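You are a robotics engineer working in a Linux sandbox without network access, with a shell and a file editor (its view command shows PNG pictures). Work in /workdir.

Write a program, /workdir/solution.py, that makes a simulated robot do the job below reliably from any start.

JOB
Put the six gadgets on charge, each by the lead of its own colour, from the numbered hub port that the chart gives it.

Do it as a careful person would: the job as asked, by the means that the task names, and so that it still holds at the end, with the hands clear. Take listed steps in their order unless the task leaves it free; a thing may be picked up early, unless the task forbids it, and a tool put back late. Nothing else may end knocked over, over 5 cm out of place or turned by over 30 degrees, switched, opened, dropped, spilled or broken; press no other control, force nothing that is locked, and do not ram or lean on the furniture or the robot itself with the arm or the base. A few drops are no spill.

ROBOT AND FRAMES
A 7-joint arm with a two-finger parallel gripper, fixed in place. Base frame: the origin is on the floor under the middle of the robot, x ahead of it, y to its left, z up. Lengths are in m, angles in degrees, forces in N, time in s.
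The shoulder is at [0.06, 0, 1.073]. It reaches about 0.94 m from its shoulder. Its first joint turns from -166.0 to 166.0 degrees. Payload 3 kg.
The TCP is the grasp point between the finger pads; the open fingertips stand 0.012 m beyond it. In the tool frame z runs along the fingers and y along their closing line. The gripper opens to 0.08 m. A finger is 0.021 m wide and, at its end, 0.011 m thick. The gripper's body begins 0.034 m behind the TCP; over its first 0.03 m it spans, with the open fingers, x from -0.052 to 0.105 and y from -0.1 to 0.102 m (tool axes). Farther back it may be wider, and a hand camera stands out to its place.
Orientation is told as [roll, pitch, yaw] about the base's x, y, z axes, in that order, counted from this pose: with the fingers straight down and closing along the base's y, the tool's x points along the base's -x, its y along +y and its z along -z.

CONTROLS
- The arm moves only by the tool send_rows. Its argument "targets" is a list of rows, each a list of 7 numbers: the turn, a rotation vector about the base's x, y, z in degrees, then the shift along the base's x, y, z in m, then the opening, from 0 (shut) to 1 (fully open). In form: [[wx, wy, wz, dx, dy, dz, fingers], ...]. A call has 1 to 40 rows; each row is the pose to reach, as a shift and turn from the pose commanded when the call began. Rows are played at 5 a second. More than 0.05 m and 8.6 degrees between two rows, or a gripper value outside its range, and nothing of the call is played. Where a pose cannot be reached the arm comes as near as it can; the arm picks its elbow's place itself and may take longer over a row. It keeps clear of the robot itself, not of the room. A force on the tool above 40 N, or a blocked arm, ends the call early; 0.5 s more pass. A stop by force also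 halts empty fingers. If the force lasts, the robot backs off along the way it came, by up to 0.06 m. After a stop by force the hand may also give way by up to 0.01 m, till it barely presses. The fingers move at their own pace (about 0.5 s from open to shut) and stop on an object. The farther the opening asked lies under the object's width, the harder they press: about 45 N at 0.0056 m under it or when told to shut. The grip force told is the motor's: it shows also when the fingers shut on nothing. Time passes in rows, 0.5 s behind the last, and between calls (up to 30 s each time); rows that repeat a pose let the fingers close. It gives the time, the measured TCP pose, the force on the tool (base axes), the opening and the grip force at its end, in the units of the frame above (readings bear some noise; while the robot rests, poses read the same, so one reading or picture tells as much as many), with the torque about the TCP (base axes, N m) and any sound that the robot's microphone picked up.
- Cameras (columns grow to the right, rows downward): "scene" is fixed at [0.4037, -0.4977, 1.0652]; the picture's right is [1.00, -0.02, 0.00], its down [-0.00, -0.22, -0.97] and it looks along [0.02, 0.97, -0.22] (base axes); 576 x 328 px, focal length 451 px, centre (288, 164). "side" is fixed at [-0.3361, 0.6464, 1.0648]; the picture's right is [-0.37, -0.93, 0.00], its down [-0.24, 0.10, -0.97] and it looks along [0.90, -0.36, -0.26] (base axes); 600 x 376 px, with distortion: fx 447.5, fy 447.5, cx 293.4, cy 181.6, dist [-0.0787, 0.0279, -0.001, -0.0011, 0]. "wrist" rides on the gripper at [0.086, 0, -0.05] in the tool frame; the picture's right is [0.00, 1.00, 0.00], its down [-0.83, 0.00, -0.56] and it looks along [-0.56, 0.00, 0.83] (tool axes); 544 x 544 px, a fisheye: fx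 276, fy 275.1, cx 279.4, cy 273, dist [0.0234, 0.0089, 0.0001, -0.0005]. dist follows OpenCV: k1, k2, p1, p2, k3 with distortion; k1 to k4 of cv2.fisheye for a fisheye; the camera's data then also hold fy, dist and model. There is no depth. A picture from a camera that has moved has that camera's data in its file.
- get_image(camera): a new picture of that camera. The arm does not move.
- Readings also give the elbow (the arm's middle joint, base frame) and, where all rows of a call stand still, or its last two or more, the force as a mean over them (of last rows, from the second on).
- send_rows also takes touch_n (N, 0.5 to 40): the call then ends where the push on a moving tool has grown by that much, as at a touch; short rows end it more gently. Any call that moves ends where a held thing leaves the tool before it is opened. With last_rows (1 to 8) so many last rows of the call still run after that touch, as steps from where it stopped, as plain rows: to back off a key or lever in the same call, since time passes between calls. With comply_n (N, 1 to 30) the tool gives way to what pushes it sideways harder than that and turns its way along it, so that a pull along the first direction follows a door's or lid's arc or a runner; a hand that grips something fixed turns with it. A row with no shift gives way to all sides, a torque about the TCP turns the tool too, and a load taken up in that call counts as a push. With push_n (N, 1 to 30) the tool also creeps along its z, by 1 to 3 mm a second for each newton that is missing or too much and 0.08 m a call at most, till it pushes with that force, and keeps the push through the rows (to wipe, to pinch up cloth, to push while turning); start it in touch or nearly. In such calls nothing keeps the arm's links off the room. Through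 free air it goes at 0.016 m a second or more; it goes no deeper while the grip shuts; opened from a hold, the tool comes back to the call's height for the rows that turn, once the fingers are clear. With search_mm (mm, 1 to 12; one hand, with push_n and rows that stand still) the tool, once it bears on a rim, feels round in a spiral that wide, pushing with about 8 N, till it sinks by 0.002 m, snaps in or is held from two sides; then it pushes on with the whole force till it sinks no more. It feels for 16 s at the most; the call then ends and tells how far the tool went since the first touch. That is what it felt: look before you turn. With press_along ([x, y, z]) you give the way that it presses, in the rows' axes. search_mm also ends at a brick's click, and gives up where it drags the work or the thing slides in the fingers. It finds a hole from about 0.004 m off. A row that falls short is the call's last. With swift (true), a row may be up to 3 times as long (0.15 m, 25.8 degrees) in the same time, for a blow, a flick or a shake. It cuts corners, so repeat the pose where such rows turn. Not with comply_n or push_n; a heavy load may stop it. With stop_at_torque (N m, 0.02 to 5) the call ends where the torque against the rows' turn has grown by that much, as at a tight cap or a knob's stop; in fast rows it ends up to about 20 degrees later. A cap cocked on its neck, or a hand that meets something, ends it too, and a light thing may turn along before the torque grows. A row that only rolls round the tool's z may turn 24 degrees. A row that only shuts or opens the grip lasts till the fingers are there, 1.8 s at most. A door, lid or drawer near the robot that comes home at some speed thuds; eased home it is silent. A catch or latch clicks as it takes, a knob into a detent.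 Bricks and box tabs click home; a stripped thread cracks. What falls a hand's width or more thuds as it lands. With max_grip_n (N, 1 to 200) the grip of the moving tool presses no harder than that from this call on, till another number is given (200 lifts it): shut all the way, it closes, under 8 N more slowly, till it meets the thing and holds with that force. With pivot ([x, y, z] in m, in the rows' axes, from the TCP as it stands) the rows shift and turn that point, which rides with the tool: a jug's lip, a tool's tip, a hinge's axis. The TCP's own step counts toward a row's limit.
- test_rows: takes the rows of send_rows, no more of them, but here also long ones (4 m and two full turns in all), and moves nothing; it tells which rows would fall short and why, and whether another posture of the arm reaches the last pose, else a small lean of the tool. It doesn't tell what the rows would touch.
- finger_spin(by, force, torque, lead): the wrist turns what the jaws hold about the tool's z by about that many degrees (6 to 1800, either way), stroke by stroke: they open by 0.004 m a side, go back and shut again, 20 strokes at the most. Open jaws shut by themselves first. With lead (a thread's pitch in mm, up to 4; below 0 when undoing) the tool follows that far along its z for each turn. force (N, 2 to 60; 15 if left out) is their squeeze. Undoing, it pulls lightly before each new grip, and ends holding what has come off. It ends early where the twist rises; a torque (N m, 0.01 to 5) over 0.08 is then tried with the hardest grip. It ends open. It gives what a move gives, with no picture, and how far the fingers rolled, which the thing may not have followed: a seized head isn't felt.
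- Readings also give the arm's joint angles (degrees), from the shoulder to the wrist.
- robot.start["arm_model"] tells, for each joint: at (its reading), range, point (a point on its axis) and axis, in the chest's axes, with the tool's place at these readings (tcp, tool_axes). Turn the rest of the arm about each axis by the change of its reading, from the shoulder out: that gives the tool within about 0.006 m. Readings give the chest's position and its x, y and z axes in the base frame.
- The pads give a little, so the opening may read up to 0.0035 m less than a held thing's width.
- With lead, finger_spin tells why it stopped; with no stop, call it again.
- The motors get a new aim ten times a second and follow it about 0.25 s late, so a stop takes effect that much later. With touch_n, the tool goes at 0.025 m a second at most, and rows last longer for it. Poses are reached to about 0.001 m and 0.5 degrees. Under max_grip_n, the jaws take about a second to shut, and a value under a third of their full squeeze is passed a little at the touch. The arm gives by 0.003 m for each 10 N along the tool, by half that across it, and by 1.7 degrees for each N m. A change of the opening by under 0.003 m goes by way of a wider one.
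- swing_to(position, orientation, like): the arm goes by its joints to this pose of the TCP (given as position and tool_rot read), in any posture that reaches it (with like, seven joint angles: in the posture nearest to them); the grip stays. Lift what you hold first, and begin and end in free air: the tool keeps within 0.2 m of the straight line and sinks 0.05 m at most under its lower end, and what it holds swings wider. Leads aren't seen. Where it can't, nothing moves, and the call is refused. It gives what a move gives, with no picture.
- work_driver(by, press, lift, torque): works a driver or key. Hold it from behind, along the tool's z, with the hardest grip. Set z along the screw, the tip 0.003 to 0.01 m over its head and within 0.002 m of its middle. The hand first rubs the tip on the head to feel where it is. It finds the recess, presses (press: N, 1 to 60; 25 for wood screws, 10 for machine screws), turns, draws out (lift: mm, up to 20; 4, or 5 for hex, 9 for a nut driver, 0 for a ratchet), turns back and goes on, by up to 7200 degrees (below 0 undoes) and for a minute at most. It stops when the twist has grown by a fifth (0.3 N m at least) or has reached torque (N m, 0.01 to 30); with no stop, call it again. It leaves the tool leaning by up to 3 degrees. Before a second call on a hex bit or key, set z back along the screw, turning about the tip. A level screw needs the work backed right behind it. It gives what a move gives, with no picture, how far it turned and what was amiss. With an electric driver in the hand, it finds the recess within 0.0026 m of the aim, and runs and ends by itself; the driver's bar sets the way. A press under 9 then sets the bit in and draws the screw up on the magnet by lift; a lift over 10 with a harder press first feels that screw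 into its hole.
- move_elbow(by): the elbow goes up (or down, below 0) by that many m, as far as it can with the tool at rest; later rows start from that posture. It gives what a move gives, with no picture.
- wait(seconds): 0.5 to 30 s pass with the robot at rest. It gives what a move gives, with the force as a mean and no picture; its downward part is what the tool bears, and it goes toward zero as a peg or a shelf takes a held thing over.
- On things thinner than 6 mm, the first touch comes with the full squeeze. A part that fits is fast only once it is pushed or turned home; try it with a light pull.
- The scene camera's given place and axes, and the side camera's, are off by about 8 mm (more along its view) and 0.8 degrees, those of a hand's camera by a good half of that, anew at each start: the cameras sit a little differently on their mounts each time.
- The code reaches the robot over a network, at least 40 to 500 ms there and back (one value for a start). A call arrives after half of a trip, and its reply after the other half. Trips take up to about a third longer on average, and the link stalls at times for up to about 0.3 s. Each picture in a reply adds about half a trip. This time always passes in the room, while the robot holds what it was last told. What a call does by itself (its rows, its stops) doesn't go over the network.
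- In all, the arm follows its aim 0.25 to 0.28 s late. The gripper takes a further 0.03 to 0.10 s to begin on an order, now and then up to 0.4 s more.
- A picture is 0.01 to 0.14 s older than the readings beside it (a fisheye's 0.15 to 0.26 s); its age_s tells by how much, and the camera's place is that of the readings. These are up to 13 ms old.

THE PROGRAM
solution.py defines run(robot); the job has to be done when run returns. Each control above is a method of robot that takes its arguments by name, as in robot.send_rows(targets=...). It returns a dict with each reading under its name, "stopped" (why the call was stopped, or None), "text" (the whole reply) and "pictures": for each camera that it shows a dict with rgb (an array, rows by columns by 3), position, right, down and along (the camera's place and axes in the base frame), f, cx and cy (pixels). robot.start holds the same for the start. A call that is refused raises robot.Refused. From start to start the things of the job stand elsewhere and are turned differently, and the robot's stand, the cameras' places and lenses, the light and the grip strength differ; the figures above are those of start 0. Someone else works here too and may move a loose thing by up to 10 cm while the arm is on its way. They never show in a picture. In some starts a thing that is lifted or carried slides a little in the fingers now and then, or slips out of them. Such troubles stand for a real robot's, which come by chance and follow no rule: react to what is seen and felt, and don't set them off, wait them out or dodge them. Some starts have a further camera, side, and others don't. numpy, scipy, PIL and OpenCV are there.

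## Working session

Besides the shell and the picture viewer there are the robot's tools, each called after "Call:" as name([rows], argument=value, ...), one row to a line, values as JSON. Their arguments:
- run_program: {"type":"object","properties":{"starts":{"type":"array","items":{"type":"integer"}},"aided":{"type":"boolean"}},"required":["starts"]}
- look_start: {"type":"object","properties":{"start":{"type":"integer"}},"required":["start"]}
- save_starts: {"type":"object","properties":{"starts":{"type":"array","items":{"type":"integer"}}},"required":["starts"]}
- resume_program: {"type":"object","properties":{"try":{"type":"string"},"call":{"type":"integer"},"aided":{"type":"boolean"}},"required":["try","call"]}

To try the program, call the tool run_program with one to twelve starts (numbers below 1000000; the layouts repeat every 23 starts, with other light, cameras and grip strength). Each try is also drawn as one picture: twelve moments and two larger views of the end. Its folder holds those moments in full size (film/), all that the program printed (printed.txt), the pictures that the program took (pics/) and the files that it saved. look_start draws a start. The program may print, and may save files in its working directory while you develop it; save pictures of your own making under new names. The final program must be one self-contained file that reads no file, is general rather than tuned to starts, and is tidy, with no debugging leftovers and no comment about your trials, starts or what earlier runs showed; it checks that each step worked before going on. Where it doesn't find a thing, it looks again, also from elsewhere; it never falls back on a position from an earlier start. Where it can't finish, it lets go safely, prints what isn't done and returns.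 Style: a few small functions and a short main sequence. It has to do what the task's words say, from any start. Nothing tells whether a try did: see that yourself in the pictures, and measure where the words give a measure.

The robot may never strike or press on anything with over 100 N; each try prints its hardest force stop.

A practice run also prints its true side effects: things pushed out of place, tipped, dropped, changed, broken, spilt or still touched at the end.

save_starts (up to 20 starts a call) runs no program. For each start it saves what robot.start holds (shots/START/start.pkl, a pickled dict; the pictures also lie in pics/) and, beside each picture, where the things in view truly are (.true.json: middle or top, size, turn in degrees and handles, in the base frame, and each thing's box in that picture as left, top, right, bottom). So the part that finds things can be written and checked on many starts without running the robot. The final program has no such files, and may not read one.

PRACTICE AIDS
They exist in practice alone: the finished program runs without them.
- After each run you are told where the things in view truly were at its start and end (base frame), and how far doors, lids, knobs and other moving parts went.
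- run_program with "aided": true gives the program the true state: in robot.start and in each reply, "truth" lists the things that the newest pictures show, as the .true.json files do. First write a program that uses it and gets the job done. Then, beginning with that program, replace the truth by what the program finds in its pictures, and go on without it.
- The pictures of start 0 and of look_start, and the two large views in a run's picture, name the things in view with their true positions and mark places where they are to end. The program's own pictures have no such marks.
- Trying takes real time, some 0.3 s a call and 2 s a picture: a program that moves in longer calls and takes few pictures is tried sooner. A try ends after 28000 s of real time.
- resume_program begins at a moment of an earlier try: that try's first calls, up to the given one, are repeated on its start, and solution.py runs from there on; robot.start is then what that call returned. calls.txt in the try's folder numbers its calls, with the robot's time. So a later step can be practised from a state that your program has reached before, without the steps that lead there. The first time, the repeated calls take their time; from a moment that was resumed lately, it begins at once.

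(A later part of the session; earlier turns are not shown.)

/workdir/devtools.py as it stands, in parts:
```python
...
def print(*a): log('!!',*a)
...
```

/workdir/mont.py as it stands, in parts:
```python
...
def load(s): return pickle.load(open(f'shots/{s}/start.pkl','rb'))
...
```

```bash
cd /workdir; cat src/e_plugs.py
```

```text
# ---------------------------------------------------------------- leads and plugs

def ramp(values, low, high):
    return np.clip((values - low) / (high - low), 0, 1)


def likeness(tone, glare, colour):
    """0 to 1: how much a tone, taken against the table's, is that of a lead; glare marks overexposed points."""
    light, red, blue = tone[..., 0], tone[..., 1], tone[..., 2]
    neutral = np.clip(3 - np.hypot(red + 0.03, blue - 0.12) / 0.12, 0, 1)
    cool = ramp(blue - red + 0.3 * np.clip(light - 0.15, 0, 1), 0.03, 0.11)
    if colour == "black":
        return np.maximum(cool * ramp(light, -0.22, -0.38), ramp(light, -0.5, -0.9)) * neutral
    if colour == "white":
        return np.maximum(cool * ramp(light, -0.35, -0.15), glare * ramp(light, 0.04, 0.1)) * neutral
    hue = (tones(np.array(PAINT[colour], float)) - tones(np.array(TABLE_PAINT, float)))[1:]
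    along, across = red * hue[0] + blue * hue[1], np.abs(red * hue[1] - blue * hue[0])
    return np.clip((along - across) / (hue @ hue) * 2 - 0.25, 0, 1).astype(np.float32)


@functools.lru_cache(None)
def plug_pattern(width, step):
    """Weights that add up to 1 over a plug's body with its cable behind it and nothing round it."""
    x, y = np.meshgrid(span(0.028, step), np.abs(span(0.017, step)))
    half, end = width / 2 + 1e-6, 0.0124
    parts = [((np.abs(x) < end) & (y < half - 0.002), 0.3),
             ((np.abs(x) < end) & (y < half) & (y >= half - 0.002), 0.35),
             ((np.abs(np.abs(x) - end + 0.0015) < 0.0015) & (y < half), 0.15),
             ((x < -end) & (x > -end - 0.012) & (y < 0.002), 0.2),
             ((np.abs(x) < end) & (y >= half) & (y < half + 0.003), -0.5),
             ((x > end) & (x < end + 0.003) & (y > half - 0.002) & (y < half + 0.002), -0.05),
             ((x < -end) & (x > -end - 0.003) & (y > 0.0028) & (y < half + 0.0012), -0.12),
             ((x > end + 0.011) & (y < 0.004), -0.3),
             ((x < -end) & (x > -end - 0.012) & (y > 0.004) & (y < half + 0.003), -0.23)]
    return sum(zone * weight / zone.sum() for zone, weight in parts).astype(np.float32)


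class Plug:
    """The middle of a plug's body, the level way it points, its width as seen and how well it matched."""

    def __init__(self, middle, pointing, width, score):
        self.middle, self.pointing, self.width, self.score = middle, pointing, width, score


class Patch:
    """A view laid flat on the table round middle, with how much each point looks like each lead."""

    def __init__(self, view, station, middle, reach, step):
        self.axes, self.step, self.eye = station.axes, step, view.eye()
        self.points = grid(np.append(middle[:2], station.origin[2] + 0.004), self.axes,
                           span(reach[0], step), span(reach[1], step))
        self.seen = view.shows(self.points) & ~station.hides(self.eye, self.points)
        rgb = view.sample(self.points)
        tone, ground = tones(rgb), self.seen & (station.local(self.points)[..., 1] > station.front + 0.002)
        plain = np.where(ground[..., None], tone, np.median(tone[ground], 0) if ground.any() else 0)
        scale, offset = np.float32([45, 250, 250]), np.float32([0, 128, 160])
        plain = cv2.medianBlur(np.clip(plain * scale + offset + 0.5, 0, 255).astype(np.uint8), int(0.055 / step) | 1)
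        tone, glare = tone - (plain - offset) / scale, ramp(rgb.min(-1), 228, 244)
        self.like = {colour: likeness(tone, glare, colour) * ground for colour in PAINT}
        for colour in ("white", "black"):
            self.like[colour] *= 1 - ndimage.maximum_filter(self.like["blue"], int(0.006 / step) | 1)
        self.like["white"] *= 1 - np.clip(2 * ndimage.maximum_filter(self.like["black"], int(0.004 / step) | 1) - 1, 0, 1)
        self.rgb=rgb  #D

    def sample(self, image, points):
        at = ((points - self.points[0, 0]) @ self.axes / self.step).astype(np.float32)
        return cv2.remap(image.astype(np.float32), at[..., 0], at[..., 1], cv2.INTER_LINEAR)

    def match(self, colour, middle, bearings, widths, reach, step):
        """The plug that fits best round middle."""
        best, slant = Plug(middle, UP, 0, -1), (middle - self.eye) / (self.eye - middle)[2]
        for bearing in bearings:
            axes = np.array([heading(bearing), heading(bearing + 90)]).T
            shown = self.sample(self.like[colour], grid(middle, axes, span(0.028 + reach, step), span(0.017 + reach, step)))
            patterns = np.array([plug_pattern(round(width + 0.005 * abs(slant @ axes[:, 1]), 3), step) for width in widths])
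            scores = np.tensordot(patterns, sliding_window_view(shown, patterns.shape[1:]), [(1, 2), (2, 3)])
            index = np.argmax(scores.max((1, 2)))
            at, score = peak(scores[index])
            if score > best.score:
                best = Plug(middle + axes @ (at[::-1] * step - reach), axes[:, 0], widths[index], score)
        return best

    def plugs(self, colour):
        """The plugs of a colour, clearest first."""
        like, size = self.like[colour].astype(np.float32), int(0.011 / self.step) | 1
        bulk = cv2.GaussianBlur(like, (0, 0), 0.0033 / self.step)
        tops = np.argwhere((bulk == ndimage.maximum_filter(bulk, size)) & (bulk > 0.45))
        seeds, found = [], []
        for top in sorted(map(tuple, tops), key=lambda top: -bulk[top]):
            if len(seeds) < 10 and all(np.linalg.norm(self.points[top] - seed) > 0.008 for seed in seeds):
                seeds.append(self.points[top])
        for seed in seeds:
            plug = self.match(colour, seed, range(0, 360, 12), (0.007, 0.010, 0.013, 0.016), 0.008, 0.001)
            found.append(self.match(colour, plug.middle, azimuth(plug.pointing) + span(8, 2),
                                    np.arange(4, 19) / 1000, 0.002, 0.0005))
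        found = sorted((plug for plug in found if plug.score > 0.4 and plug.width > 0.0045), key=lambda plug: -plug.score)
        return [plug for k, plug in enumerate(found)
                if all(np.linalg.norm(plug.middle - other.middle) > 0.012 for other in found[:k])]

    def clutter(self, colour, middle, pointing):
        """0 to 1: how much of other leads lies under and beside a plug at this place."""
        along, across = span(0.04, 0.002) - 0.015, span(0.022, 0.002)
        points = grid(middle, np.array([pointing, np.cross(UP, pointing)]).T, along, across)
        others = np.max([self.sample(like, points) for name, like in self.like.items() if name != colour], 0)
        weights = np.outer(np.exp(-(across / 0.016) ** 2), np.exp(-((along + 0.005) / 0.035) ** 2))
        return min(1.0, 6 * np.sum(np.clip(2 * others - 0.6, 0, 1) * weights) / weights.sum())

    def burdens(self):
        """For each colour, how clearly other leads lie across its lead."""
        crossing = np.zeros((6, 6))
        for row, like in enumerate(self.like.values()):
            bridged = 0
            for gap in (half * heading(bearing) / self.step for half in (0.006, 0.01) for bearing in range(0, 180, 15)):
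                ends = [np.roll(like, np.round(k * gap[:2]).astype(int), (0, 1)) for k in (-1.5, -1, 1, 1.5)]
                bridged = np.maximum(bridged, np.min(ends, 0))
            crossing[row] = [np.clip(np.minimum(bridged, other) - 2 * like - 0.3, 0, 1).sum() for other in self.like.values()]
        return dict(zip(self.like, np.clip(crossing - crossing.T - 1, 0, 3).sum(1)))
```

```bash
cd /workdir; cat src/f_job.py
```

```text
# ---------------------------------------------------------------- finding a plug

LEAN = 45
MOST_TRIES = 20
End = collections.namedtuple("End", "name least_seen flat reach")
HUB_END = End("hub", 0.0128, (0.0140, 0.0156), 0.0278)
GADGET_END = End("gadget", 0.0095, (0.0108, 0.0123), 0.0258)


class Lead:
    """A lead's holes, its ends that are still loose, and where its next plug has been taken and laid."""

    def __init__(self, colour, station):
        self.colour = colour
        self.holes = {HUB_END: station.ports[station.chart[colour]], GADGET_END: station.sockets[colour]}
        self.loose, self.tries, self.was_whole = [HUB_END, GADGET_END], 0, False
        self.taken, self.laid = [], []

    def anchor(self):
        """The hole that holds the other end, or None."""
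        return next((hole for end, hole in self.holes.items() if end not in self.loose), None)

    def seated(self, end):
        self.loose.remove(end)
        self.taken, self.laid, self.was_whole = [], [], self.was_whole or not self.loose


def crowding(place, others, radius):
    return sum(np.exp(-np.sum((place - other)[:2] ** 2) / radius ** 2) for other in others)


def overview(arm, station, u=0.0, v=-0.11, height=0.25):
    arm.travel(station.at(u, v, height), leaning(station.away, 0, -1))
    tag('ov')  #D
    return Patch(arm.look(), station, station.at(0, -0.13, 0), (0.46, 0.17), 0.001)


def joined(colour, patches, plugs):
    """The plug that two patches show as these two, at its true height; or None if they differ."""
    rays = [(patch.eye - plug.middle) / (patch.eye - plug.middle)[2] for patch, plug in zip(patches, plugs)]
    if plugs[0].pointing @ plugs[1].pointing < 0.7:
        return None
    pointing = unit(plugs[0].pointing + plugs[1].pointing)
    weights = np.array([np.cross(UP, pointing), 0.3 * pointing])
    gap, spread = weights @ (plugs[0].middle - plugs[1].middle), weights @ (rays[1] - rays[0])
    lift = np.clip(gap @ spread / (spread @ spread), 0, 0.035)
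    if np.linalg.norm(gap - lift * spread) > 0.0025:
        return None
    middle = np.mean([plug.middle + lift * ray for plug, ray in zip(plugs, rays)], 0)
    return Plug(middle - min(lift, 0.003 if colour == "white" else 0.001) * UP, pointing,
                np.mean([plug.width for plug in plugs]) * (1 - lift / 0.175),
                np.mean([plug.score for plug in plugs]) - 3 * lift)


def close_look(arm, station, colour, guess):
    """The plugs near a guess as two close views show them."""
    across, patches = np.cross(UP, guess.pointing), []
    for side in np.array([1, -1]) * (1 if across @ (arm.place - guess.middle) > 0 else -1):
        u, v, _ = station.local(guess.middle + 0.04 * side * across)
        arm.travel(station.at(u, min(v + 0.06, -0.1), 0.13), leaning(station.away, 0, -1))
        tag('cl')  #D
        patches.append(Patch(arm.look(), station, guess.middle, (0.07, 0.07), 0.0005))
    seen = [[plug for plug in patch.plugs(colour) if np.linalg.norm(plug.middle - guess.middle) < 0.03] for patch in patches]
    log('    pair', [[pstr(station, p) for p in ps] for ps in seen])  #D
    return [plug for pair in itertools.product(*seen) if (plug := joined(colour, patches, pair))]


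def find_plug(arm, station, lead, table):
    """The lead's plug that is to go in next, or None, and the table round it; looks from several places."""
    def promise(plug):
        wrong_end = len(lead.loose) == 2 and 0.0095 < plug.width < 0.0135
        return plug.score + 10 * plug.width - 0.3 * wrong_end - 0.08 * crowding(plug.middle, lead.taken, 0.015)

    found = []
    for place in [None, (-0.2, -0.15, 0.22), (0.2, -0.15, 0.22), (0, -0.17, 0.18)]:
        table = overview(arm, station, *place) if place else table
        guesses = sorted(table.plugs(lead.colour), key=lambda plug: -plug.score - 40 * plug.width)
        log('  see', [pstr(station, plug) for plug in guesses])  #D
        for guess in guesses[:3]:
            if crowding(guess.middle, [plug.middle for plug in found], 0.008) < 0.5:
                found += [plug for plug in close_look(arm, station, lead.colour, guess) if grasp_pose(arm, station, plug, 0)]
            if found and max(map(promise, found)) > 0.75:
                break
        if found and max(map(promise, found)) > 0.65:
            break
    return max(found, key=promise, default=None), table


# ---------------------------------------------------------------- taking and laying a plug

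def grasp_pose(arm, station, plug, lean):
    """(place, tool, skew) of the easiest grasp across a plug's body as it lies on the table, or None."""
    best, found = 99, None
    for skew in (0, 6, -6, 12, -12, 18, -18):
        if best < abs(skew) / 3 + 1.5:
            break
        for side in (1,) if lean else (1, -1):
            tool = leaning(turn(UP, skew) @ plug.pointing, lean, side)
            place = plug.middle - 0.009 * np.sin(np.radians(lean)) * plug.pointing
            place[2] = station.origin[2] + (0.0157 if lean else 0.012)
            for strain, angles in arm.joints.postures((place, tool))[:1] if station.clearance(place, tool) > 0.004 else []:
                cost = strain + abs(skew) / 3 + (0 if lean else 3 * arm.joints.winding(angles) ** 2)
                if cost < best:
                    best, found = cost, (place, tool, skew)
    return found


def lies_ready(arm, station, lead, plug, table):
    """Whether a plug can be taken with a leaning hand, as it must be for plugging."""
    anchor, clutter = lead.anchor(), table.clutter(lead.colour, plug.middle, plug.pointing)
    stretched = anchor is None or np.linalg.norm((plug.middle - anchor)[:2]) > 0.15
    log('  plug', pstr(station, plug), 'lift', round((station.local(plug.middle)[2] - 0.004) * 1000, 1), 'clutter', round(clutter, 2), truth(arm, station, plug.middle))  #D
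    return (stretched and plug.width > lead.loose[0].least_seen and clutter < 0.6 + 0.15 * len(lead.taken)
            and grasp_pose(arm, station, plug, LEAN) is not None)


def land(arm, station, place, tool, pointing, leeway):
    """Lowers the open fingers round a plug, to within leeway of place; tells whether the way was free.

    If a finger meets something, they go down farther along the plug and shove it aside.
    """
    hover = place[2] + 0.018
    for shift in np.outer([0, 0.022, -0.022, 0.04, -0.04], pointing):
        if shift.any() and station.clearance(place + shift, tool) < 0.004:
            continue
        arm.line(place + shift + (hover - place[2]) * UP, tool, step=0.025)
        arm.line(place + shift, tool, step=0.0015, touch_n=2)
        log('    down', round(shift @ pointing * 1000), round((arm.place[2] - place[2]) * 1000, 1)) if arm.reading['stopped'] or shift.any() else 0  #D
        if arm.place[2] < place[2] + leeway:
            if shift.any():
                arm.line(arm.place - shift + 0.0005 * UP, step=0.005, touch_n=6)
            return not shift.any()
        hover = arm.place[2] + 0.007
        arm.line(arm.place + 0.007 * UP)
    raise Trouble("the fingers find no room beside the plug")


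def take(arm, station, plug, lean, leeway):
    """Grips a plug; tells whether it lay undisturbed. A leaning hand presses it flat with a light grip first."""
    place, tool, skew = grasp_pose(arm, station, plug, lean)
    lift = station.local(plug.middle)[2] - 0.004
    arm.travel(place + (0.12 + lift) * UP, tool)
    arm.fingers((max(plug.width, 0.013) + 0.009 + 0.025 * abs(np.sin(np.radians(skew)))) / 0.08)
    free = land(arm, station, place + max(lift, 0.0025 if lean else 0.001) * UP, tool, plug.pointing, leeway)
    if lean:
        tag('pre'); arm.look(); t0 = truth(arm, station, plug.middle)  #D
        arm.fingers(0, max_grip_n=2)
        w0 = arm.reading['grip_width'], arm.reading['finger_force']  #D
        arm.rows(between((arm.place, arm.tool), (place - 0.4 * lift * plug.pointing, tool), 5), touch_n=10)
        log('    press', w0, round((arm.place[2] - place[2]) * 1000, 1), arm.reading['ft_force'], t0)  #D
    arm.fingers(0, max_grip_n=200)
    log('   took lean', lean, 'skew', skew, 'above', round((arm.place[2] - place[2]) * 1000, 1), 'w', arm.reading['grip_width'])  #D
    if not arm.holds():
        raise Trouble("the fingers shut on nothing")
    level = unit(tool[:, 0] * [1, 1, 0])
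    height = (arm.place[2] + place[2] + lift) / 2 if lean else arm.place[2]
    arm.held = tool.T @ level * np.sign(level @ plug.pointing), height - plug.middle[2] + 0.0005
    arm.line(arm.place + 0.03 * UP, step=0.015)
    return free


def clear_spots(arm, station, lead, table, trailing):
    """Places and directions for the held plug, best first; trailing leaves room for the whole lead behind it."""
    anchor, here, spots = lead.anchor(), station.local(arm.place), []
    pointing = unit(arm.tool @ arm.held[0] * [1, 1, 0] + 0.3 * station.away)
    for v, u in itertools.product((station.front + 0.035, -0.22, -0.19, -0.16, -0.12), span(0.36, 0.005)):
        middle = station.at(u, v, 0.004)
        if anchor is not None:
            way, length = unit((middle - anchor) * [1, 1, 0]), np.linalg.norm(middle - anchor)
            effort = ((length - 0.285) / 0.06) ** 2 + abs(u - here[0]) + 4 * (v - station.front) + 9 * (length > 0.305)
        elif trailing:
            way, effort = np.copysign(1, u) * station.right, np.hypot((abs(u) - 0.2) / 0.2, (v + 0.17) / 0.05)
        else:
            way, effort = unit(pointing + (middle - arm.place) * [4, 4, 0]), np.hypot(u - here[0], v - here[1]) / 0.3
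        cost = effort + 0.5 * crowding(middle, lead.laid + lead.taken, 0.025) + 1.5 * table.clutter(lead.colour, middle, way)
        spots.append((cost, Plug(middle, way, 0, 0)))
    best = []
    for cost, spot in sorted(spots, key=lambda entry: entry[0]):
        if cost < 9 and len(best) < 25 and crowding(spot.middle, best, 0.015) < 0.5:
            best.append(spot.middle)
            if grasp_pose(arm, station, spot, LEAN):
                yield spot


def way_to_spot(arm, station, spot, trailing):
    """Poses that bring the held plug, nose first, over a spot; trailing lifts the whole lead on the way."""
    (way, height), (u, v, here) = arm.held, station.local(arm.place)
    tool = leaning(spot.pointing, np.degrees(np.arcsin(way[2])), np.sign(way[0]))
    corners = [(station.at(u, -0.12, here + 0.02), leaning(station.away, 0, -1))] if v > -0.05 else []
    if trailing:
        corners = [(station.at(u, -0.16, 0.38), arm.tool), (spot.middle - 0.3 * spot.pointing + 0.36 * UP, tool)]
    corners = [(arm.place, arm.tool), *corners, (spot.middle + (height + 0.03) * UP, tool)]
    return [pose for start, end in zip(corners, corners[1:]) for pose in between(start, end, 4)]


def lies_flat(arm, end):
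    """Whether the fingers hold this kind of plug squarely across its width."""
    return arm.holds() and end.flat[0] < arm.reading["grip_width"] < end.flat[1]


def lay_down(arm, station, lead, table):
    """Lays the held plug on a clear spot. A tied cable is drawn straight first, or it would spring back."""
    tangled = lead.anchor() is None and (len(lead.laid) % 3 == 2 or lies_flat(arm, GADGET_END))
    ways = ((spot, way_to_spot(arm, station, spot, trailing)) for trailing in (True, False)[not tangled:]
            for spot in clear_spots(arm, station, lead, table, trailing))
    spot, way = next(((spot, way) for spot, way in ways if arm.joints.can_follow(arm.angles, way)), (None, None))
    if spot is None:
        raise Trouble("there is no room to lay the plug")
    log('   spot', pstr(station, spot), 'trail' * (len(way) == 12))  #D
    lead.laid.append(spot.middle)
    pops = arm.heard["pop"]
    arm.follow(way)
    if lead.anchor() is not None:
        slack = 0.34 - np.linalg.norm(spot.middle - lead.anchor())
        arm.line(arm.place + slack * spot.pointing - 0.01 * UP, step=0.003, touch_n=1.5)
        log('   taut', round(np.linalg.norm((arm.place - lead.anchor())[:2]), 3), arm.reading['ft_force']) if arm.reading['stopped'] else 0  #D
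    if arm.heard["pop"] > pops:
        raise Trouble("a plug has popped out")
    arm.line(spot.middle + (arm.held[1] + 0.014) * UP, step=0.015)
    arm.line(spot.middle + (arm.held[1] + 0.004) * UP, step=0.0015, touch_n=2)
    arm.release()


def topple(arm, station, side, height):
    """With a fingertip at this height, tips the plug that stands on its edge between the open fingers."""
    tip = arm.tool[2, 2] * 0.012 - abs(arm.tool[2, 0]) * 0.0105
    arm.line(np.append(arm.place[:2], station.origin[2] + height - tip), step=0.005, touch_n=5)
    arm.line(arm.place + side * 0.021 * arm.tool[:, 1], step=0.005, touch_n=10)


def restage(arm, station, lead, table):
    """Lays the held plug where it is better to take, flat side down."""
    on_edge = arm.reading["grip_width"] < 0.0095
    lay_down(arm, station, lead, table)
    if on_edge:
        log('   topple', (-1) ** len(lead.laid))  #D
        topple(arm, station, (-1) ** len(lead.laid), lead.loose[0].flat[1] - 0.0028)
    arm.line(arm.place + 0.1 * UP)


# ---------------------------------------------------------------- plugging in

def carry_free(arm, station, port):
    """Lifts the whole lead clear of the table and trails it up to the port."""
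    here, u, tool = station.local(arm.place), station.local(port)[0], leaning(station.away, LEAN, -1)
    high = station.at(here[0], -0.16, 0.40), arm.tool
    poses = between((arm.place, arm.tool), high, 4) + unrolled(high, (station.at(u, -0.21, 0.36), tool), 6)
    poses += [(station.at(u, v, height), tool) for v, height in
              [(-0.235, 0.28), (-0.2, 0.25), (-0.15, 0.22), (-0.08, 0.17), (-0.0125, 0.1)]]
    arm.follow(poses, loose=slice(3, 10))


def carry_tied(arm, station, hole):
    """Takes a plug whose other end is in over its hole, the short way."""
    here, goal = station.local(arm.place), station.local(hole) + [0, -arm.held[1], 0.05]
    midway = station.at((here[0] + goal[0]) / 2, -0.10, goal[2] + 0.01), leaning(station.away, 0, -1)
    arm.follow(between((arm.place, arm.tool), midway, 4)
               + between(midway, (station.at(*goal), leaning(station.away, LEAN, -1)), 5))


def tap(arm, place, depth):
    """Goes up and over to a place, then down until the plug bears lightly; returns the height reached."""
    tool = arm.tool
    arm.rows([(np.append(arm.place[:2], place[2]), tool), (place, tool), (place, tool)])
    arm.rows(between((place, tool), (place - depth * UP, tool), int(depth / 0.0012)), touch_n=8)
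    st('tap', arm)  #D
    return arm.place[2]


def push(arm, force):
    """Pushes straight down until it meets the force."""
    arm.rows(between((arm.place, arm.tool), (arm.place - 0.024 * UP, arm.tool), 14), touch_n=force)
    st('push', arm)  #D


def grip_higher(arm):
    """Takes a plug that stands in its hole a little higher up."""
    log('   regrip')  #D
    arm.rows([(arm.place + 0.002 * UP, arm.tool)])
    arm.fingers((arm.reading["grip_width"] + 0.003) / 0.08)
    arm.rows([(arm.place + 0.004 * UP, arm.tool)])
    arm.fingers(0)


def find_hole(arm, station, aim, end):
    """Taps round the aim with the held plug and pushes wherever it dips below the rim, until it goes in."""
    offsets = grid(0, station.axes, span(0.0025, 0.0005), span(0.0045, 0.0005)).reshape(-1, 3)
    levels, missed = [min(tap(arm, aim + side * station.right + 0.01 * UP, 0.024) for side in (0.005, -0.005))], []
    while len(missed) < 18 and lies_flat(arm, end):
        rim = np.median(levels[-3:])
        spot = aim + min(offsets, key=lambda offset: 4 * crowding(aim + offset, missed, 0.0011)
                         + np.hypot(offset @ station.right / 0.001, offset @ station.away / 0.0022))
        dip = rim - tap(arm, np.append(spot[:2], rim + 0.003), 0.016)
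        missed.append((spot + arm.place) / 2)
        if dip > 0.0005:
            snaps = arm.heard["snap"]
            push(arm, 16)
            if arm.heard["snap"] > snaps or dip < 0.0055 and arm.place[2] < rim - 0.003:
                return
        if dip < 0.0055:
            levels.append(arm.place[2])
    arm.rows(between((arm.place, arm.tool), (arm.place + 0.018 * UP, arm.tool), 3))
    raise Trouble("the plug does not find its hole")


def plug_in(arm, station, hole, end):
    """Puts the held plug in the hole and tells whether it snapped home.

    A plug that has gone in is not drawn back, for a gadget would come along with it.
    """
    rim, snaps = hole - arm.held[1] * station.away + end.reach * UP, arm.heard["snap"]
    arm.line(rim + station.bias[end] + 0.01 * UP, leaning(station.away, LEAN, -1), step=0.015)
    DEBUG.update(rim=rim, W=station, snaps=arm.heard['snap'], hole=hole); tag('above'); arm.look(); st('above', arm)  #D
    find_hole(arm, station, rim + station.bias[end], end)
    for regrip in (False, True, True):
        if arm.heard["snap"] == snaps and lies_flat(arm, end):
            if regrip:
                grip_higher(arm)
            push(arm, 22)
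    if arm.heard["snap"] > snaps:
        station.bias[end] += 0.3 * np.clip((arm.place - rim - station.bias[end]) * [1, 1, 0], -0.002, 0.002)
    elif not lies_flat(arm, end):
        raise Trouble("the plug has slipped in the fingers")
    return arm.heard["snap"] > snaps


def pull_out(arm, station, lead):
    """Grips the lead's hub plug in its port and pulls it out."""
    tool = leaning(station.away, LEAN, -1)
    arm.held = tool.T @ -UP, 0.013
    place = lead.holes[HUB_END] - arm.held[1] * station.away + station.bias[HUB_END] + (HUB_END.reach - 0.009) * UP
    arm.travel(place - 0.1 * station.away + 0.16 * UP, tool)
    arm.release()
    arm.line(place - 0.04 * tool[:, 2] + 0.01 * UP, tool, step=0.02)
    arm.line(place, step=0.004, touch_n=8)
    arm.fingers(0)
    log('   pull out', ((arm.place - place) @ station.axes * 1000).round(1), arm.reading['grip_width'])  #D
    if not arm.holds():
        raise Trouble("the hub plug cannot be gripped in its port")
    lead.loose = [HUB_END, GADGET_END]
    arm.line(arm.place + 0.05 * UP, step=0.01)


def withdraw(arm, station):
    """Opens the fingers and takes the hand back over the open table; if a lead catches it, by another way."""
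    arm.release()
    back = -arm.tool[:, 2]
    for way in unit([back + 0.2 * UP, -station.away, UP, back + station.right, back - station.right]):
        if not arm.rows(between((arm.place, arm.tool), (arm.place + 0.14 * way, arm.tool), 36), touch_n=2)["stopped"]:
            break
        log('   snag', (station.local(arm.place) * 1000).round(), arm.reading['ft_force']); tag('snag'); arm.look()  #D
        arm.rows([(arm.place - 0.01 * way + 0.005 * back, arm.tool)])
    u, v, height = station.local(arm.place)
    arm.follow(between((arm.place, arm.tool), (station.at(u, min(v, -0.12), max(0.2, height)), arm.tool), 3))


# ---------------------------------------------------------------- the job

def fetch(arm, station, lead, table):
    """Takes the lead's next plug; tells whether the grip is fit for plugging.

    A gadget plug that cannot be had is brought back to the table by pulling out the hub plug.
    """
    may_pull = lead.loose == [GADGET_END] and not lead.was_whole
    plug, table = (None, table) if may_pull and len(lead.taken) >= 6 else find_plug(arm, station, lead, table)
    if plug:
        lean = LEAN if lies_ready(arm, station, lead, plug, table) else 0
        leeway = 0.0035 + 0.0012 * crowding(plug.middle, lead.taken, 0.01)
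        lead.taken.append(plug.middle)
        return take(arm, station, plug, lean, leeway) and lean and lies_flat(arm, lead.loose[0])
    if not may_pull:
        lead.tries += 3
        raise Trouble("no plug of it shows within reach")
    pull_out(arm, station, lead)
    return lies_flat(arm, HUB_END)


def attempt(arm, station, lead, table):
    """Plugs in the lead's next end, or else lays that plug better for the next attempt."""
    try:
        if fetch(arm, station, lead, table):
            end = lead.loose[0]
            (carry_free if lead.anchor() is None else carry_tied)(arm, station, lead.holes[end])
            snapped = plug_in(arm, station, lead.holes[end], end)
            lead.seated(end)
            withdraw(arm, station)
            if not snapped:
                print(f"{lead.colour} lead: its {end.name} plug was not heard to snap home")
                inspect(arm, station, [lead])
            return
    except Trouble as trouble:
        print(f"{lead.colour} lead: {trouble}")
    if arm.holds():
        restage(arm, station, lead, table)
    else:
        withdraw(arm, station)


def let_go(arm, station):
    """After a mishap, lowers what the hand holds to the open table and takes the hand away."""
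    with contextlib.suppress(Trouble):
        if arm.holds():
            u, _, height = station.local(arm.place)
            arm.line(station.at(u, -0.13, height + 0.01))
            arm.line(arm.place - height * UP, step=0.005, touch_n=3)
    with contextlib.suppress(Trouble):
        withdraw(arm, station)


def inspect(arm, station, leads):
    """Looks at every hole from several places; one that shows empty very clearly, or twice, has lost its plug."""
    for end, size, limit, tool, places in [
            (HUB_END, PORT_SIZE, 0.75, leaning(station.away, 0, -1), [(u, -0.11, 0.25) for u in (0.12, 0, -0.12)]),
            (GADGET_END, SOCKET_SIZE, 0.63, leaning(station.away, 40), [(u, -0.06, 0.29) for u in (-0.2, 0, 0.2)])]:
        views = []
        for place in places:
            arm.travel(station.at(*place), tool)
            tag('insp')  #D
            views.append(arm.look())
        for lead in leads:
            *_, second, best = sorted(slot_score(view, lead.holes[end], station.axes, (0.002, 0.002), size)[0].max()
                                      for view in views)
            if end not in lead.loose and (best > 0.86 or second > limit):
                print(f"{lead.colour} lead: its {end.name} plug has come out")
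                lead.loose = [other for other in lead.holes if other in lead.loose + [end]]


def next_lead(leads, table):
    """A lead that is half done, else the one that lies freest; those that resist have to wait."""
    burdens = table.burdens()
    return min(leads, key=lambda lead: burdens[lead.colour] + 5 * np.linalg.norm(np.subtract(*lead.holes.values())[:2])
               + 9 * len(lead.loose) + 12 * (lead.tries // 9) + 4 * (lead.tries > 3 and not lead.taken))


def connect_all(arm, station, leads):
    """Works through the leads, and inspects the holes at the end and whenever a plug is heard to pop."""
    def left():
        return [lead for lead in leads if lead.loose and lead.tries < MOST_TRIES]

    for _ in range(4 * MOST_TRIES):
        try:
            if arm.heard.pop("pop", 0) or not left():
                inspect(arm, station, leads)
            if not left():
                return
            table = overview(arm, station)
            lead = next_lead(left(), table)
            lead.tries += 1
            log('==', lead.colour, lead.loose[0].name, lead.tries, 't', arm.reading['time'])  #D
            attempt(arm, station, lead, table)
        except Trouble as trouble:
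            print(f"Trouble: {trouble}")
            let_go(arm, station)


def run(robot):
    arm = Arm(robot)
    try:
        station = Station(arm)
    except Trouble as trouble:
        return print(f"Not done: no lead is plugged in, for {trouble}")
    keep(arm, station)  #D
    leads = [Lead(colour, station) for colour in PAINT]
    connect_all(arm, station, leads)
    with contextlib.suppress(Trouble):
        arm.travel(station.at(0, -0.15, 0.32), leaning(station.away, 20))
    tag('end'); arm.look()  #D
    missing = [f"the {lead.colour} lead's {end.name} plug" for lead in leads for end in lead.loose]
    print("Not done: not plugged in are " + ", ".join(missing) if missing else "All six gadgets are plugged in.")
```

```bash
cd /workdir; grep -n "!!\|STOP\|HEARD\|snag\|END" runs/031_start34/log.txt | head -60; echo; grep -n -B12 -A10 "STOP.*40\|force" runs/031_start34/log.txt | head -120
```

```text
57:186     STOP send_rows stopped in row 1: the force on the tool passed its limit at 40 N (the readings are from after the stop); the commanded pose is now [0.6066, 0.1566, 0.7572] [0.6, 1.2, 0.6]
124:382    snag [ 91. -14.  47.] [0.1, -0.7, 0.2]
125:385    snag [ 91. -14.  47.] [-0.3, -1.2, 0.3]
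126:388    snag [90. -8. 90.] [-0.7, -0.8, -0.4]
203:622 !! All six gadgets are plugged in.
204:622 END t 1142.4

45-154 == green gadget 2 t 282.8
46-154   see ['(83,-136) d-177 w6 s0.72']
47-158     pair [['(83,-135) d-177 w7 s0.85'], ['(80,-135) d-175 w7 s0.88']]
48-158   plug (81,-137) d-176 w7 s0.85 lift 5.0 clutter 0.79 | [-0. -6.  0.] yaw -86 tilt 82
49-163    took lean 0 skew 0 above 5.1 w 0.007
50-164    spot (140,-250) d-156 w0 s0.00 
51-169    topple -1
52-174 == green gadget 3 t 318.9
53-174   see ['(156,-244) d-161 w13 s0.70']
54-178     pair [['(155,-243) d-165 w12 s0.86'], ['(154,-244) d-165 w12 s0.87']]
55-178   plug (154,-244) d-165 w12 s0.86 lift 0.8 clutter 0.59 | [ 1. -6.  0.] yaw 15 tilt 90
56-185     press (0.0147, 3.0) 2.0 [0.6, -2.7, 5.3] | [ 1. -6.  0.] yaw 14 tilt 90
57:186     STOP send_rows stopped in row 1: the force on the tool passed its limit at 40 N (the readings are from after the stop); the commanded pose is now [0.6066, 0.1566, 0.7572] [0.6, 1.2, 0.6]
58-186    took lean 45 skew 0 above 2.8 w 0.0122
59-192 == green gadget 4 t 357.6
60-192   see ['(154,-254) d179 w12 s0.78']
61-196     pair [['(153,-252) d177 w12 s0.87'], ['(152,-252) d177 w12 s0.87']]
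62-196   plug (152,-252) d177 w12 s0.86 lift 0.9 clutter 0.6 | [-0. -6.  3.] yaw -3 tilt 90
63-203     press (0.0145, 3.2) 1.5 [0.0, -0.8, 5.4] | [-0. -6.  3.] yaw -3 tilt 90
64-204    took lean 45 skew 0 above 1.5 w 0.0135
65-205    spot (200,-250) d-146 w0 s0.00 
66-213 == green gadget 5 t 393.1
67-213   see ['(207,-255) d-157 w10 s0.73']
```

```bash
cd /workdir; cat devtools.py; ls runs/031_start104 runs/031_start104/pics | head -40; tail -60 runs/031_start104/log.txt
```

```text
import pickle as _pk, os as _os, builtins as _b
np.set_printoptions(suppress=True,linewidth=200,precision=4)
_S={}
class Spy:
    """wraps the robot: keeps every picture with its reading"""
    def __init__(s,robot):
        s._r=robot; s.start=robot.start; s.Refused=robot.Refused; s.last=robot.start; s.n=0; s.calls=0; s.tag=''; s.truth=robot.start.get('truth'); _S['spy']=s
    def __getattr__(s,name):
        f=getattr(s._r,name)
        def call(**kw):
            s.calls+=1
            try: r=f(**kw)
            except s.Refused as e: s.calls-=1; log('    REFUSED',name,str(e)[:40],np.round(s.last['joint angles']),np.round(kw.get('like',[]))); raise
            st=r.get('stopped') or ''
            if st and 'as much as was asked' not in st and 'sank' not in st: log('    STOP',name,st[:130],r.get('position'),r.get('ft_force'))
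            if r.get('heard') and r['heard']!='snap': log('    HEARD',r['heard'])
            if name=='swing_to' and np.abs(np.array(r['joint angles'])-kw['like']).max()>12: log('    UNLIKE',np.round(r['joint angles']),np.round(kw['like']))
            if r.get('truth'): s.truth=r['truth']
            if name=='get_image':
                c=dict(r['pictures'][kw['camera']]); c['read']={k:v for k,v in r.items() if k!='pictures'}
                c['last']={k:v for k,v in s.last.items() if k not in('pictures','arm_model')}; c['call']=s.calls
                _pk.dump(c,open(f'{s.calls:03d}{s.tag}.pkl','wb')); s.n+=1; s.tag=''
            elif 'position' in r: s.last=r
            return r
        return call
def tag(t): _S['spy'].tag='_'+t
def log(*a,**k):
    with open('log.txt','a') as f: _b.print(f"{_S['spy'].calls:3d}",*a,file=f,**k)
def print(*a): log('!!',*a)
def pstr(W,p): return f"({W.local(p.middle)[0]*1000:.0f},{W.local(p.middle)[1]*1000:.0f}) d{(azimuth(p.pointing@W.axes)+90)%360-180:.0f} w{p.width*1000:.0f} s{p.score:.2f}"
def truth(arm,W,near):
    T=[t for t in arm.robot.truth or [] if 'plug' in t['name'] and np.linalg.norm(np.array(t['centre'])-near)<.045]
    if not T: return ''
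    t=min(T,key=lambda t:np.linalg.norm(np.array(t['centre'])-near)); c=(np.array(t['centre'])-near)@W.axes*1000
    return f"| {c.round()} yaw {(t['yaw']-azimuth(W.axes[:,0])+90)%180-90:.0f} tilt {t['tilt']}"
def st(t,arm):
    W=DEBUG['W']; log('   ',t,((arm.place-DEBUG['rim'])@W.axes*1000).round(1),'snap'*(arm.heard['snap']-DEBUG['snaps']),arm.reading['grip_width'],arm.reading['ft_force'][2],*([truth(arm,W,DEBUG['hole'])] if t=='above' else []))
def keep(arm,W):
    DEBUG["Wk"]=W
    _pk.dump(({k:v for k,v in W.__dict__.items() if k!='bias'},arm.mount),open('station.pk','wb')); log('dz',round((.74-W.origin[2])*1000,1),'front',round(W.front,3),W.chart)
try: START=int(_os.getcwd().split('start')[-1])
except Exception: START=-1
def load_station(arm,path):
    d,m=_pk.load(open('/workdir/runs/'+path+'/station.pk','rb')); W=Station.__new__(Station); W.__dict__.update(d); arm.mount[:]=m; return W
_run=run
def run(robot):
    try: globals().get('experiment',_run)(Spy(robot))
    except Exception:
        import traceback; log(traceback.format_exc()[-900:])
    log('END t',_S['spy'].last['time'])
_attempt=attempt
def attempt(arm,*a):
    if arm.reading['time']>2300: raise SystemError('dev time limit')
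    return _attempt(arm,*a)
runs/031_start104:
002.pkl
004.pkl
006.pkl
010.pkl
012.pkl
014.pkl
017.pkl
022_ov.pkl
024_cl.pkl
026_cl.pkl
032_pre.pkl
046_above.pkl
060_ov.pkl
062_cl.pkl
064_cl.pkl
079_ov.pkl
081_cl.pkl
083_cl.pkl
100_ov.pkl
102_ov.pkl
104_cl.pkl
106_cl.pkl
111_pre.pkl
119_above.pkl
132_ov.pkl
134_cl.pkl
136_cl.pkl
143_pre.pkl
156_above.pkl
170_ov.pkl
172_cl.pkl
174_cl.pkl
188_ov.pkl
190_cl.pkl
192_cl.pkl
209_ov.pkl
211_cl.pkl
213_cl.pkl
215_cl.pkl
486    took lean 0 skew 0 above 0.3 w 0.0118
487    spot (215,-250) d-153 w0 s0.00 
495 == black gadget 3 t 882.9
495   see ['(213,-256) d-165 w10 s0.75']
499     pair [['(213,-253) d-167 w8 s0.86'], ['(212,-254) d-167 w7 s0.86']]
499   plug (212,-254) d-167 w7 s0.85 lift 1.6 clutter 0.04 
504    took lean 0 skew 0 above 1.1 w 0.0069
505    spot (260,-250) d-146 w0 s0.00 
510    topple 1
515 == black gadget 4 t 915.8
515   see ['(252,-248) d-165 w10 s0.78']
519     pair [['(253,-247) d-165 w12 s0.86'], ['(253,-247) d-165 w11 s0.87']]
519   plug (253,-247) d-165 w12 s0.86 lift 0.0 clutter 0.1 
526     press (0.0127, 3.1) 1.2 [0.5, 1.8, 2.5] 
527    took lean 45 skew 0 above 1.3 w 0.0118
533     above [0.2 1.  9.4]  0.0118 0.3 
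535     tap [6. 0. 0.]  0.0118 0.8
537     tap [-5.1  1.7  0.1]  0.0118 0.8
539     tap [ 0.6  1.3 -2.7]  0.0118 0.5
540     push [ 0.8  1.2 -6.6] snap 0.0118 1.3
546 == red hub 1 t 971.8
546   see ['(12,-128) d-5 w15 s0.80', '(63,-149) d-1 w11 s0.77']
550     pair [['(12,-128) d-7 w15 s0.88'], ['(12,-127) d-5 w15 s0.88']]
550   plug (12,-128) d-6 w15 s0.88 lift 0.0 clutter 0.21 | [1. 5. 0.] yaw -5 tilt 90
559     press (0.0159, 3.2) 2.3 [-0.5, -0.5, 4.4] | [1. 5. 0.] yaw -5 tilt 90
560    took lean 45 skew 6 above 2.2 w 0.0148
570     above [ 0.1 -0.3 10.2]  0.0148 0.0 | [ 0. -0. 27.] yaw -1 tilt 1
572     tap [6.  0.2 0.1]  0.0148 1.2
574     tap [-5.4 -0.2 -0. ]  0.0148 1.4
576     tap [ 0.5  0.3 -3.8]  0.0148 1.7
577     push [ 0.6  0.3 -9. ] snap 0.0148 0.4
586 == red gadget 2 t 1046.2
586   see ['(-35,-126) d179 w11 s0.76']
590     pair [['(-35,-126) d179 w12 s0.87'], ['(-34,-125) d177 w12 s0.86']]
590   plug (-34,-126) d178 w12 s0.86 lift 1.0 clutter 0.16 | [ 1. -5.  0.] yaw -2 tilt 81
595    took lean 0 skew 0 above 0.4 w 0.0115
596    spot (35,-250) d-153 w0 s0.00 
604 == red gadget 3 t 1079.4
604   see ['(30,-254) d-173 w7 s0.81']
608     pair [['(30,-252) d-171 w7 s0.87'], ['(28,-252) d-173 w8 s0.84']]
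608   plug (29,-252) d-172 w7 s0.84 lift 3.5 clutter 0.05 | [ 2. -4. -0.] yaw 7 tilt 90
613    took lean 0 skew 0 above 3.9 w 0.0071
614    spot (75,-250) d-147 w0 s0.00 
619    topple 1
624 == red gadget 4 t 1112.9
624   see ['(65,-250) d-165 w11 s0.76']
628     pair [['(65,-250) d-165 w12 s0.85'], ['(65,-250) d-167 w11 s0.84']]
628   plug (65,-250) d-166 w11 s0.84 lift 0.0 clutter 0.15 | [ 2. -4.  0.] yaw 14 tilt 90
635     press (0.0128, 2.6) 1.0 [-0.5, 0.5, 2.7] | [ 2. -4.  0.] yaw 14 tilt 90
636    took lean 45 skew 0 above 0.7 w 0.0115
641     above [-1.6  0.5 11.5]  0.0115 -1.5 | [-2.  1. 25.] yaw 0 tilt 2
643     tap [5.1 1.7 2.6]  0.0115 0.8
645     tap [-5.   1.   2.4]  0.0115 1.0
647     tap [ 0.7  1.7 -0.1]  0.0115 -0.5
648     push [ 0.5  2.2 -4.2] snap 0.0115 1.2
650    snag [-260.   42.  143.] [1.7, -1.7, -1.1]
653    snag [-260.    0.  140.] [2.9, -1.4, -1.3]
656    snag [-259.    6.  149.] [2.8, -2.0, -1.7]
678 !! All six gadgets are plugged in.
678 END t 1201.7
```

```bash
cd /workdir; ls runs/031_start104 | grep -v pkl; ls runs/031_start104 | tail -30; cat show.py; cat runs/031_start104/printed.txt | tail -20
```

```text
calls.txt
film
film.png
log.txt
pics
printed.txt
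solution.py
station.pk
570_above.pkl
586_ov.pkl
588_cl.pkl
590_cl.pkl
604_ov.pkl
606_cl.pkl
608_cl.pkl
624_ov.pkl
626_cl.pkl
628_cl.pkl
633_pre.pkl
641_above.pkl
651_snag.pkl
654_snag.pkl
657_snag.pkl
663_insp.pkl
665_insp.pkl
667_insp.pkl
671_insp.pkl
673_insp.pkl
675_insp.pkl
678_end.pkl
calls.txt
film
film.png
log.txt
pics
printed.txt
solution.py
station.pk
import sys,cv2,pickle,numpy as np,glob
def ld(f):
    return pickle.load(open(f,'rb'))
def show(out,files,scale=1,cols=2,crop=None):
    ims=[]
    for f in files:
        a=ld(f)['rgb'][...,::-1] if f.endswith('.pkl') else cv2.imread(f)
        if crop: a=a[crop[1]:crop[3],crop[0]:crop[2]]
        a=cv2.resize(a,None,fx=scale,fy=scale,interpolation=cv2.INTER_CUBIC)
        cv2.putText(a,f.split('/')[-1][:-4],(5,20),0,0.6,(0,255,255),2); ims.append(a)
    tile(out,ims,cols)
def tile(out,ims,cols):
    h=max(i.shape[0] for i in ims);w=max(i.shape[1] for i in ims)
    rows=-(-len(ims)//cols); M=np.zeros((h*rows,w*min(cols,len(ims)),3),np.uint8)
    for k,i in enumerate(ims): M[k//cols*h:k//cols*h+i.shape[0],k%cols*w:k%cols*w+i.shape[1]]=i
    cv2.imwrite(out,M)
if __name__=='__main__':
    a=sys.argv[1:]
    crop=None
    if a[3].startswith('crop='): crop=[int(x) for x in a.pop(3)[5:].split(',')]
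    show(a[0],a[3:],float(a[1]),int(a[2]),crop)
```

```bash
cd /workdir; python3 show.py v/s104.png 1 3 runs/031_start104/{641_above,651_snag,654_snag,657_snag,665_insp,678_end}.pkl
python3 - <<'E'
import pickle,glob,numpy as np
for f in ['586_ov','641_above','651_snag','654_snag','657_snag','663_insp','665_insp','678_end']:
    c=pickle.load(open(f'/workdir/runs/031_start104/{f}.pkl','rb'))
    T=c['read'].get('truth') or []
    print(f,[(t['name'],np.round(t['centre'],4).tolist(),t.get('tilt')) for t in T if 'plug' in t['name'] and ('blue' in t['name'] or 'yellow' in t['name'])] or [ (t['name'],np.round(t['centre'][2],4),t.get('tilt')) for t in T if 'plug' in t['name']])
E
```

```text
586_ov [('hub plug', np.float64(0.778), 0), ('gadget plug', np.float64(0.745), 81), ('hub plug', np.float64(0.778), 3), ('gadget plug', np.float64(0.901), 0), ('hub plug', np.float64(0.778), 1), ('gadget plug', np.float64(0.836), 0), ('hub plug', np.float64(0.778), 1), ('gadget plug', np.float64(0.858), 3), ('hub plug', np.float64(0.778), 1), ('gadget plug', np.float64(0.851), 0)]
641_above [('hub plug', np.float64(0.778), 2), ('gadget plug', np.float64(0.872), 2), ('hub plug', np.float64(0.78), 17), ('gadget plug', np.float64(0.903), 4), ('hub plug', np.float64(0.778), 1), ('gadget plug', np.float64(0.836), 0), ('hub plug', np.float64(0.778), 1), ('gadget plug', np.float64(0.858), 3), ('hub plug', np.float64(0.778), 1), ('gadget plug', np.float64(0.851), 0)]
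651_snag [('hub plug', np.float64(0.778), 1), ('gadget plug', np.float64(0.856), 1), ('hub plug', np.float64(0.78), 19), ('gadget plug', np.float64(0.903), 4), ('hub plug', np.float64(0.778), 1), ('gadget plug', np.float64(0.836), 0), ('hub plug', np.float64(0.778), 1), ('gadget plug', np.float64(0.858), 3), ('hub plug', np.float64(0.778), 1), ('gadget plug', np.float64(0.851), 0)]
654_snag [('hub plug', np.float64(0.778), 1), ('gadget plug', np.float64(0.856), 1), ('hub plug', np.float64(0.78), 19), ('gadget plug', np.float64(0.904), 11), ('hub plug', np.float64(0.778), 1), ('gadget plug', np.float64(0.836), 0), ('hub plug', np.float64(0.778), 1), ('gadget plug', np.float64(0.858), 3), ('hub plug', np.float64(0.778), 1), ('gadget plug', np.float64(0.851), 0)]
657_snag [('hub plug', np.float64(0.778), 1), ('gadget plug', np.float64(0.856), 1), ('hub plug', np.float64(0.78), 21), ('gadget plug', np.float64(0.904), 10), ('hub plug', np.float64(0.778), 1), ('gadget plug', np.float64(0.836), 0), ('hub plug', np.float64(0.778), 1), ('gadget plug', np.float64(0.858), 3), ('hub plug', np.float64(0.778), 1), ('gadget plug', np.float64(0.851), 0)]
663_insp [('hub plug', np.float64(0.778), 1), ('gadget plug', np.float64(0.856), 1), ('hub plug', np.float64(0.781), 13), ('gadget plug', np.float64(0.902), 5), ('hub plug', np.float64(0.778), 1), ('gadget plug', np.float64(0.836), 0), ('hub plug', np.float64(0.778), 1), ('gadget plug', np.float64(0.858), 3), ('hub plug', np.float64(0.778), 1), ('gadget plug', np.float64(0.851), 0)]
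665_insp [('hub plug', np.float64(0.778), 1), ('gadget plug', np.float64(0.856), 1), ('hub plug', np.float64(0.781), 13), ('gadget plug', np.float64(0.902), 5), ('hub plug', np.float64(0.778), 1), ('gadget plug', np.float64(0.836), 0), ('hub plug', np.float64(0.778), 1), ('gadget plug', np.float64(0.858), 3), ('hub plug', np.float64(0.778), 1), ('gadget plug', np.float64(0.851), 0)]
678_end [('hub plug', np.float64(0.778), 1), ('gadget plug', np.float64(0.856), 1), ('hub plug', np.float64(0.781), 13), ('gadget plug', np.float64(0.902), 5), ('hub plug', np.float64(0.778), 1), ('gadget plug', np.float64(0.836), 0), ('hub plug', np.float64(0.778), 1), ('gadget plug', np.float64(0.858), 3), ('hub plug', np.float64(0.778), 1), ('gadget plug', np.float64(0.851), 0)]
```

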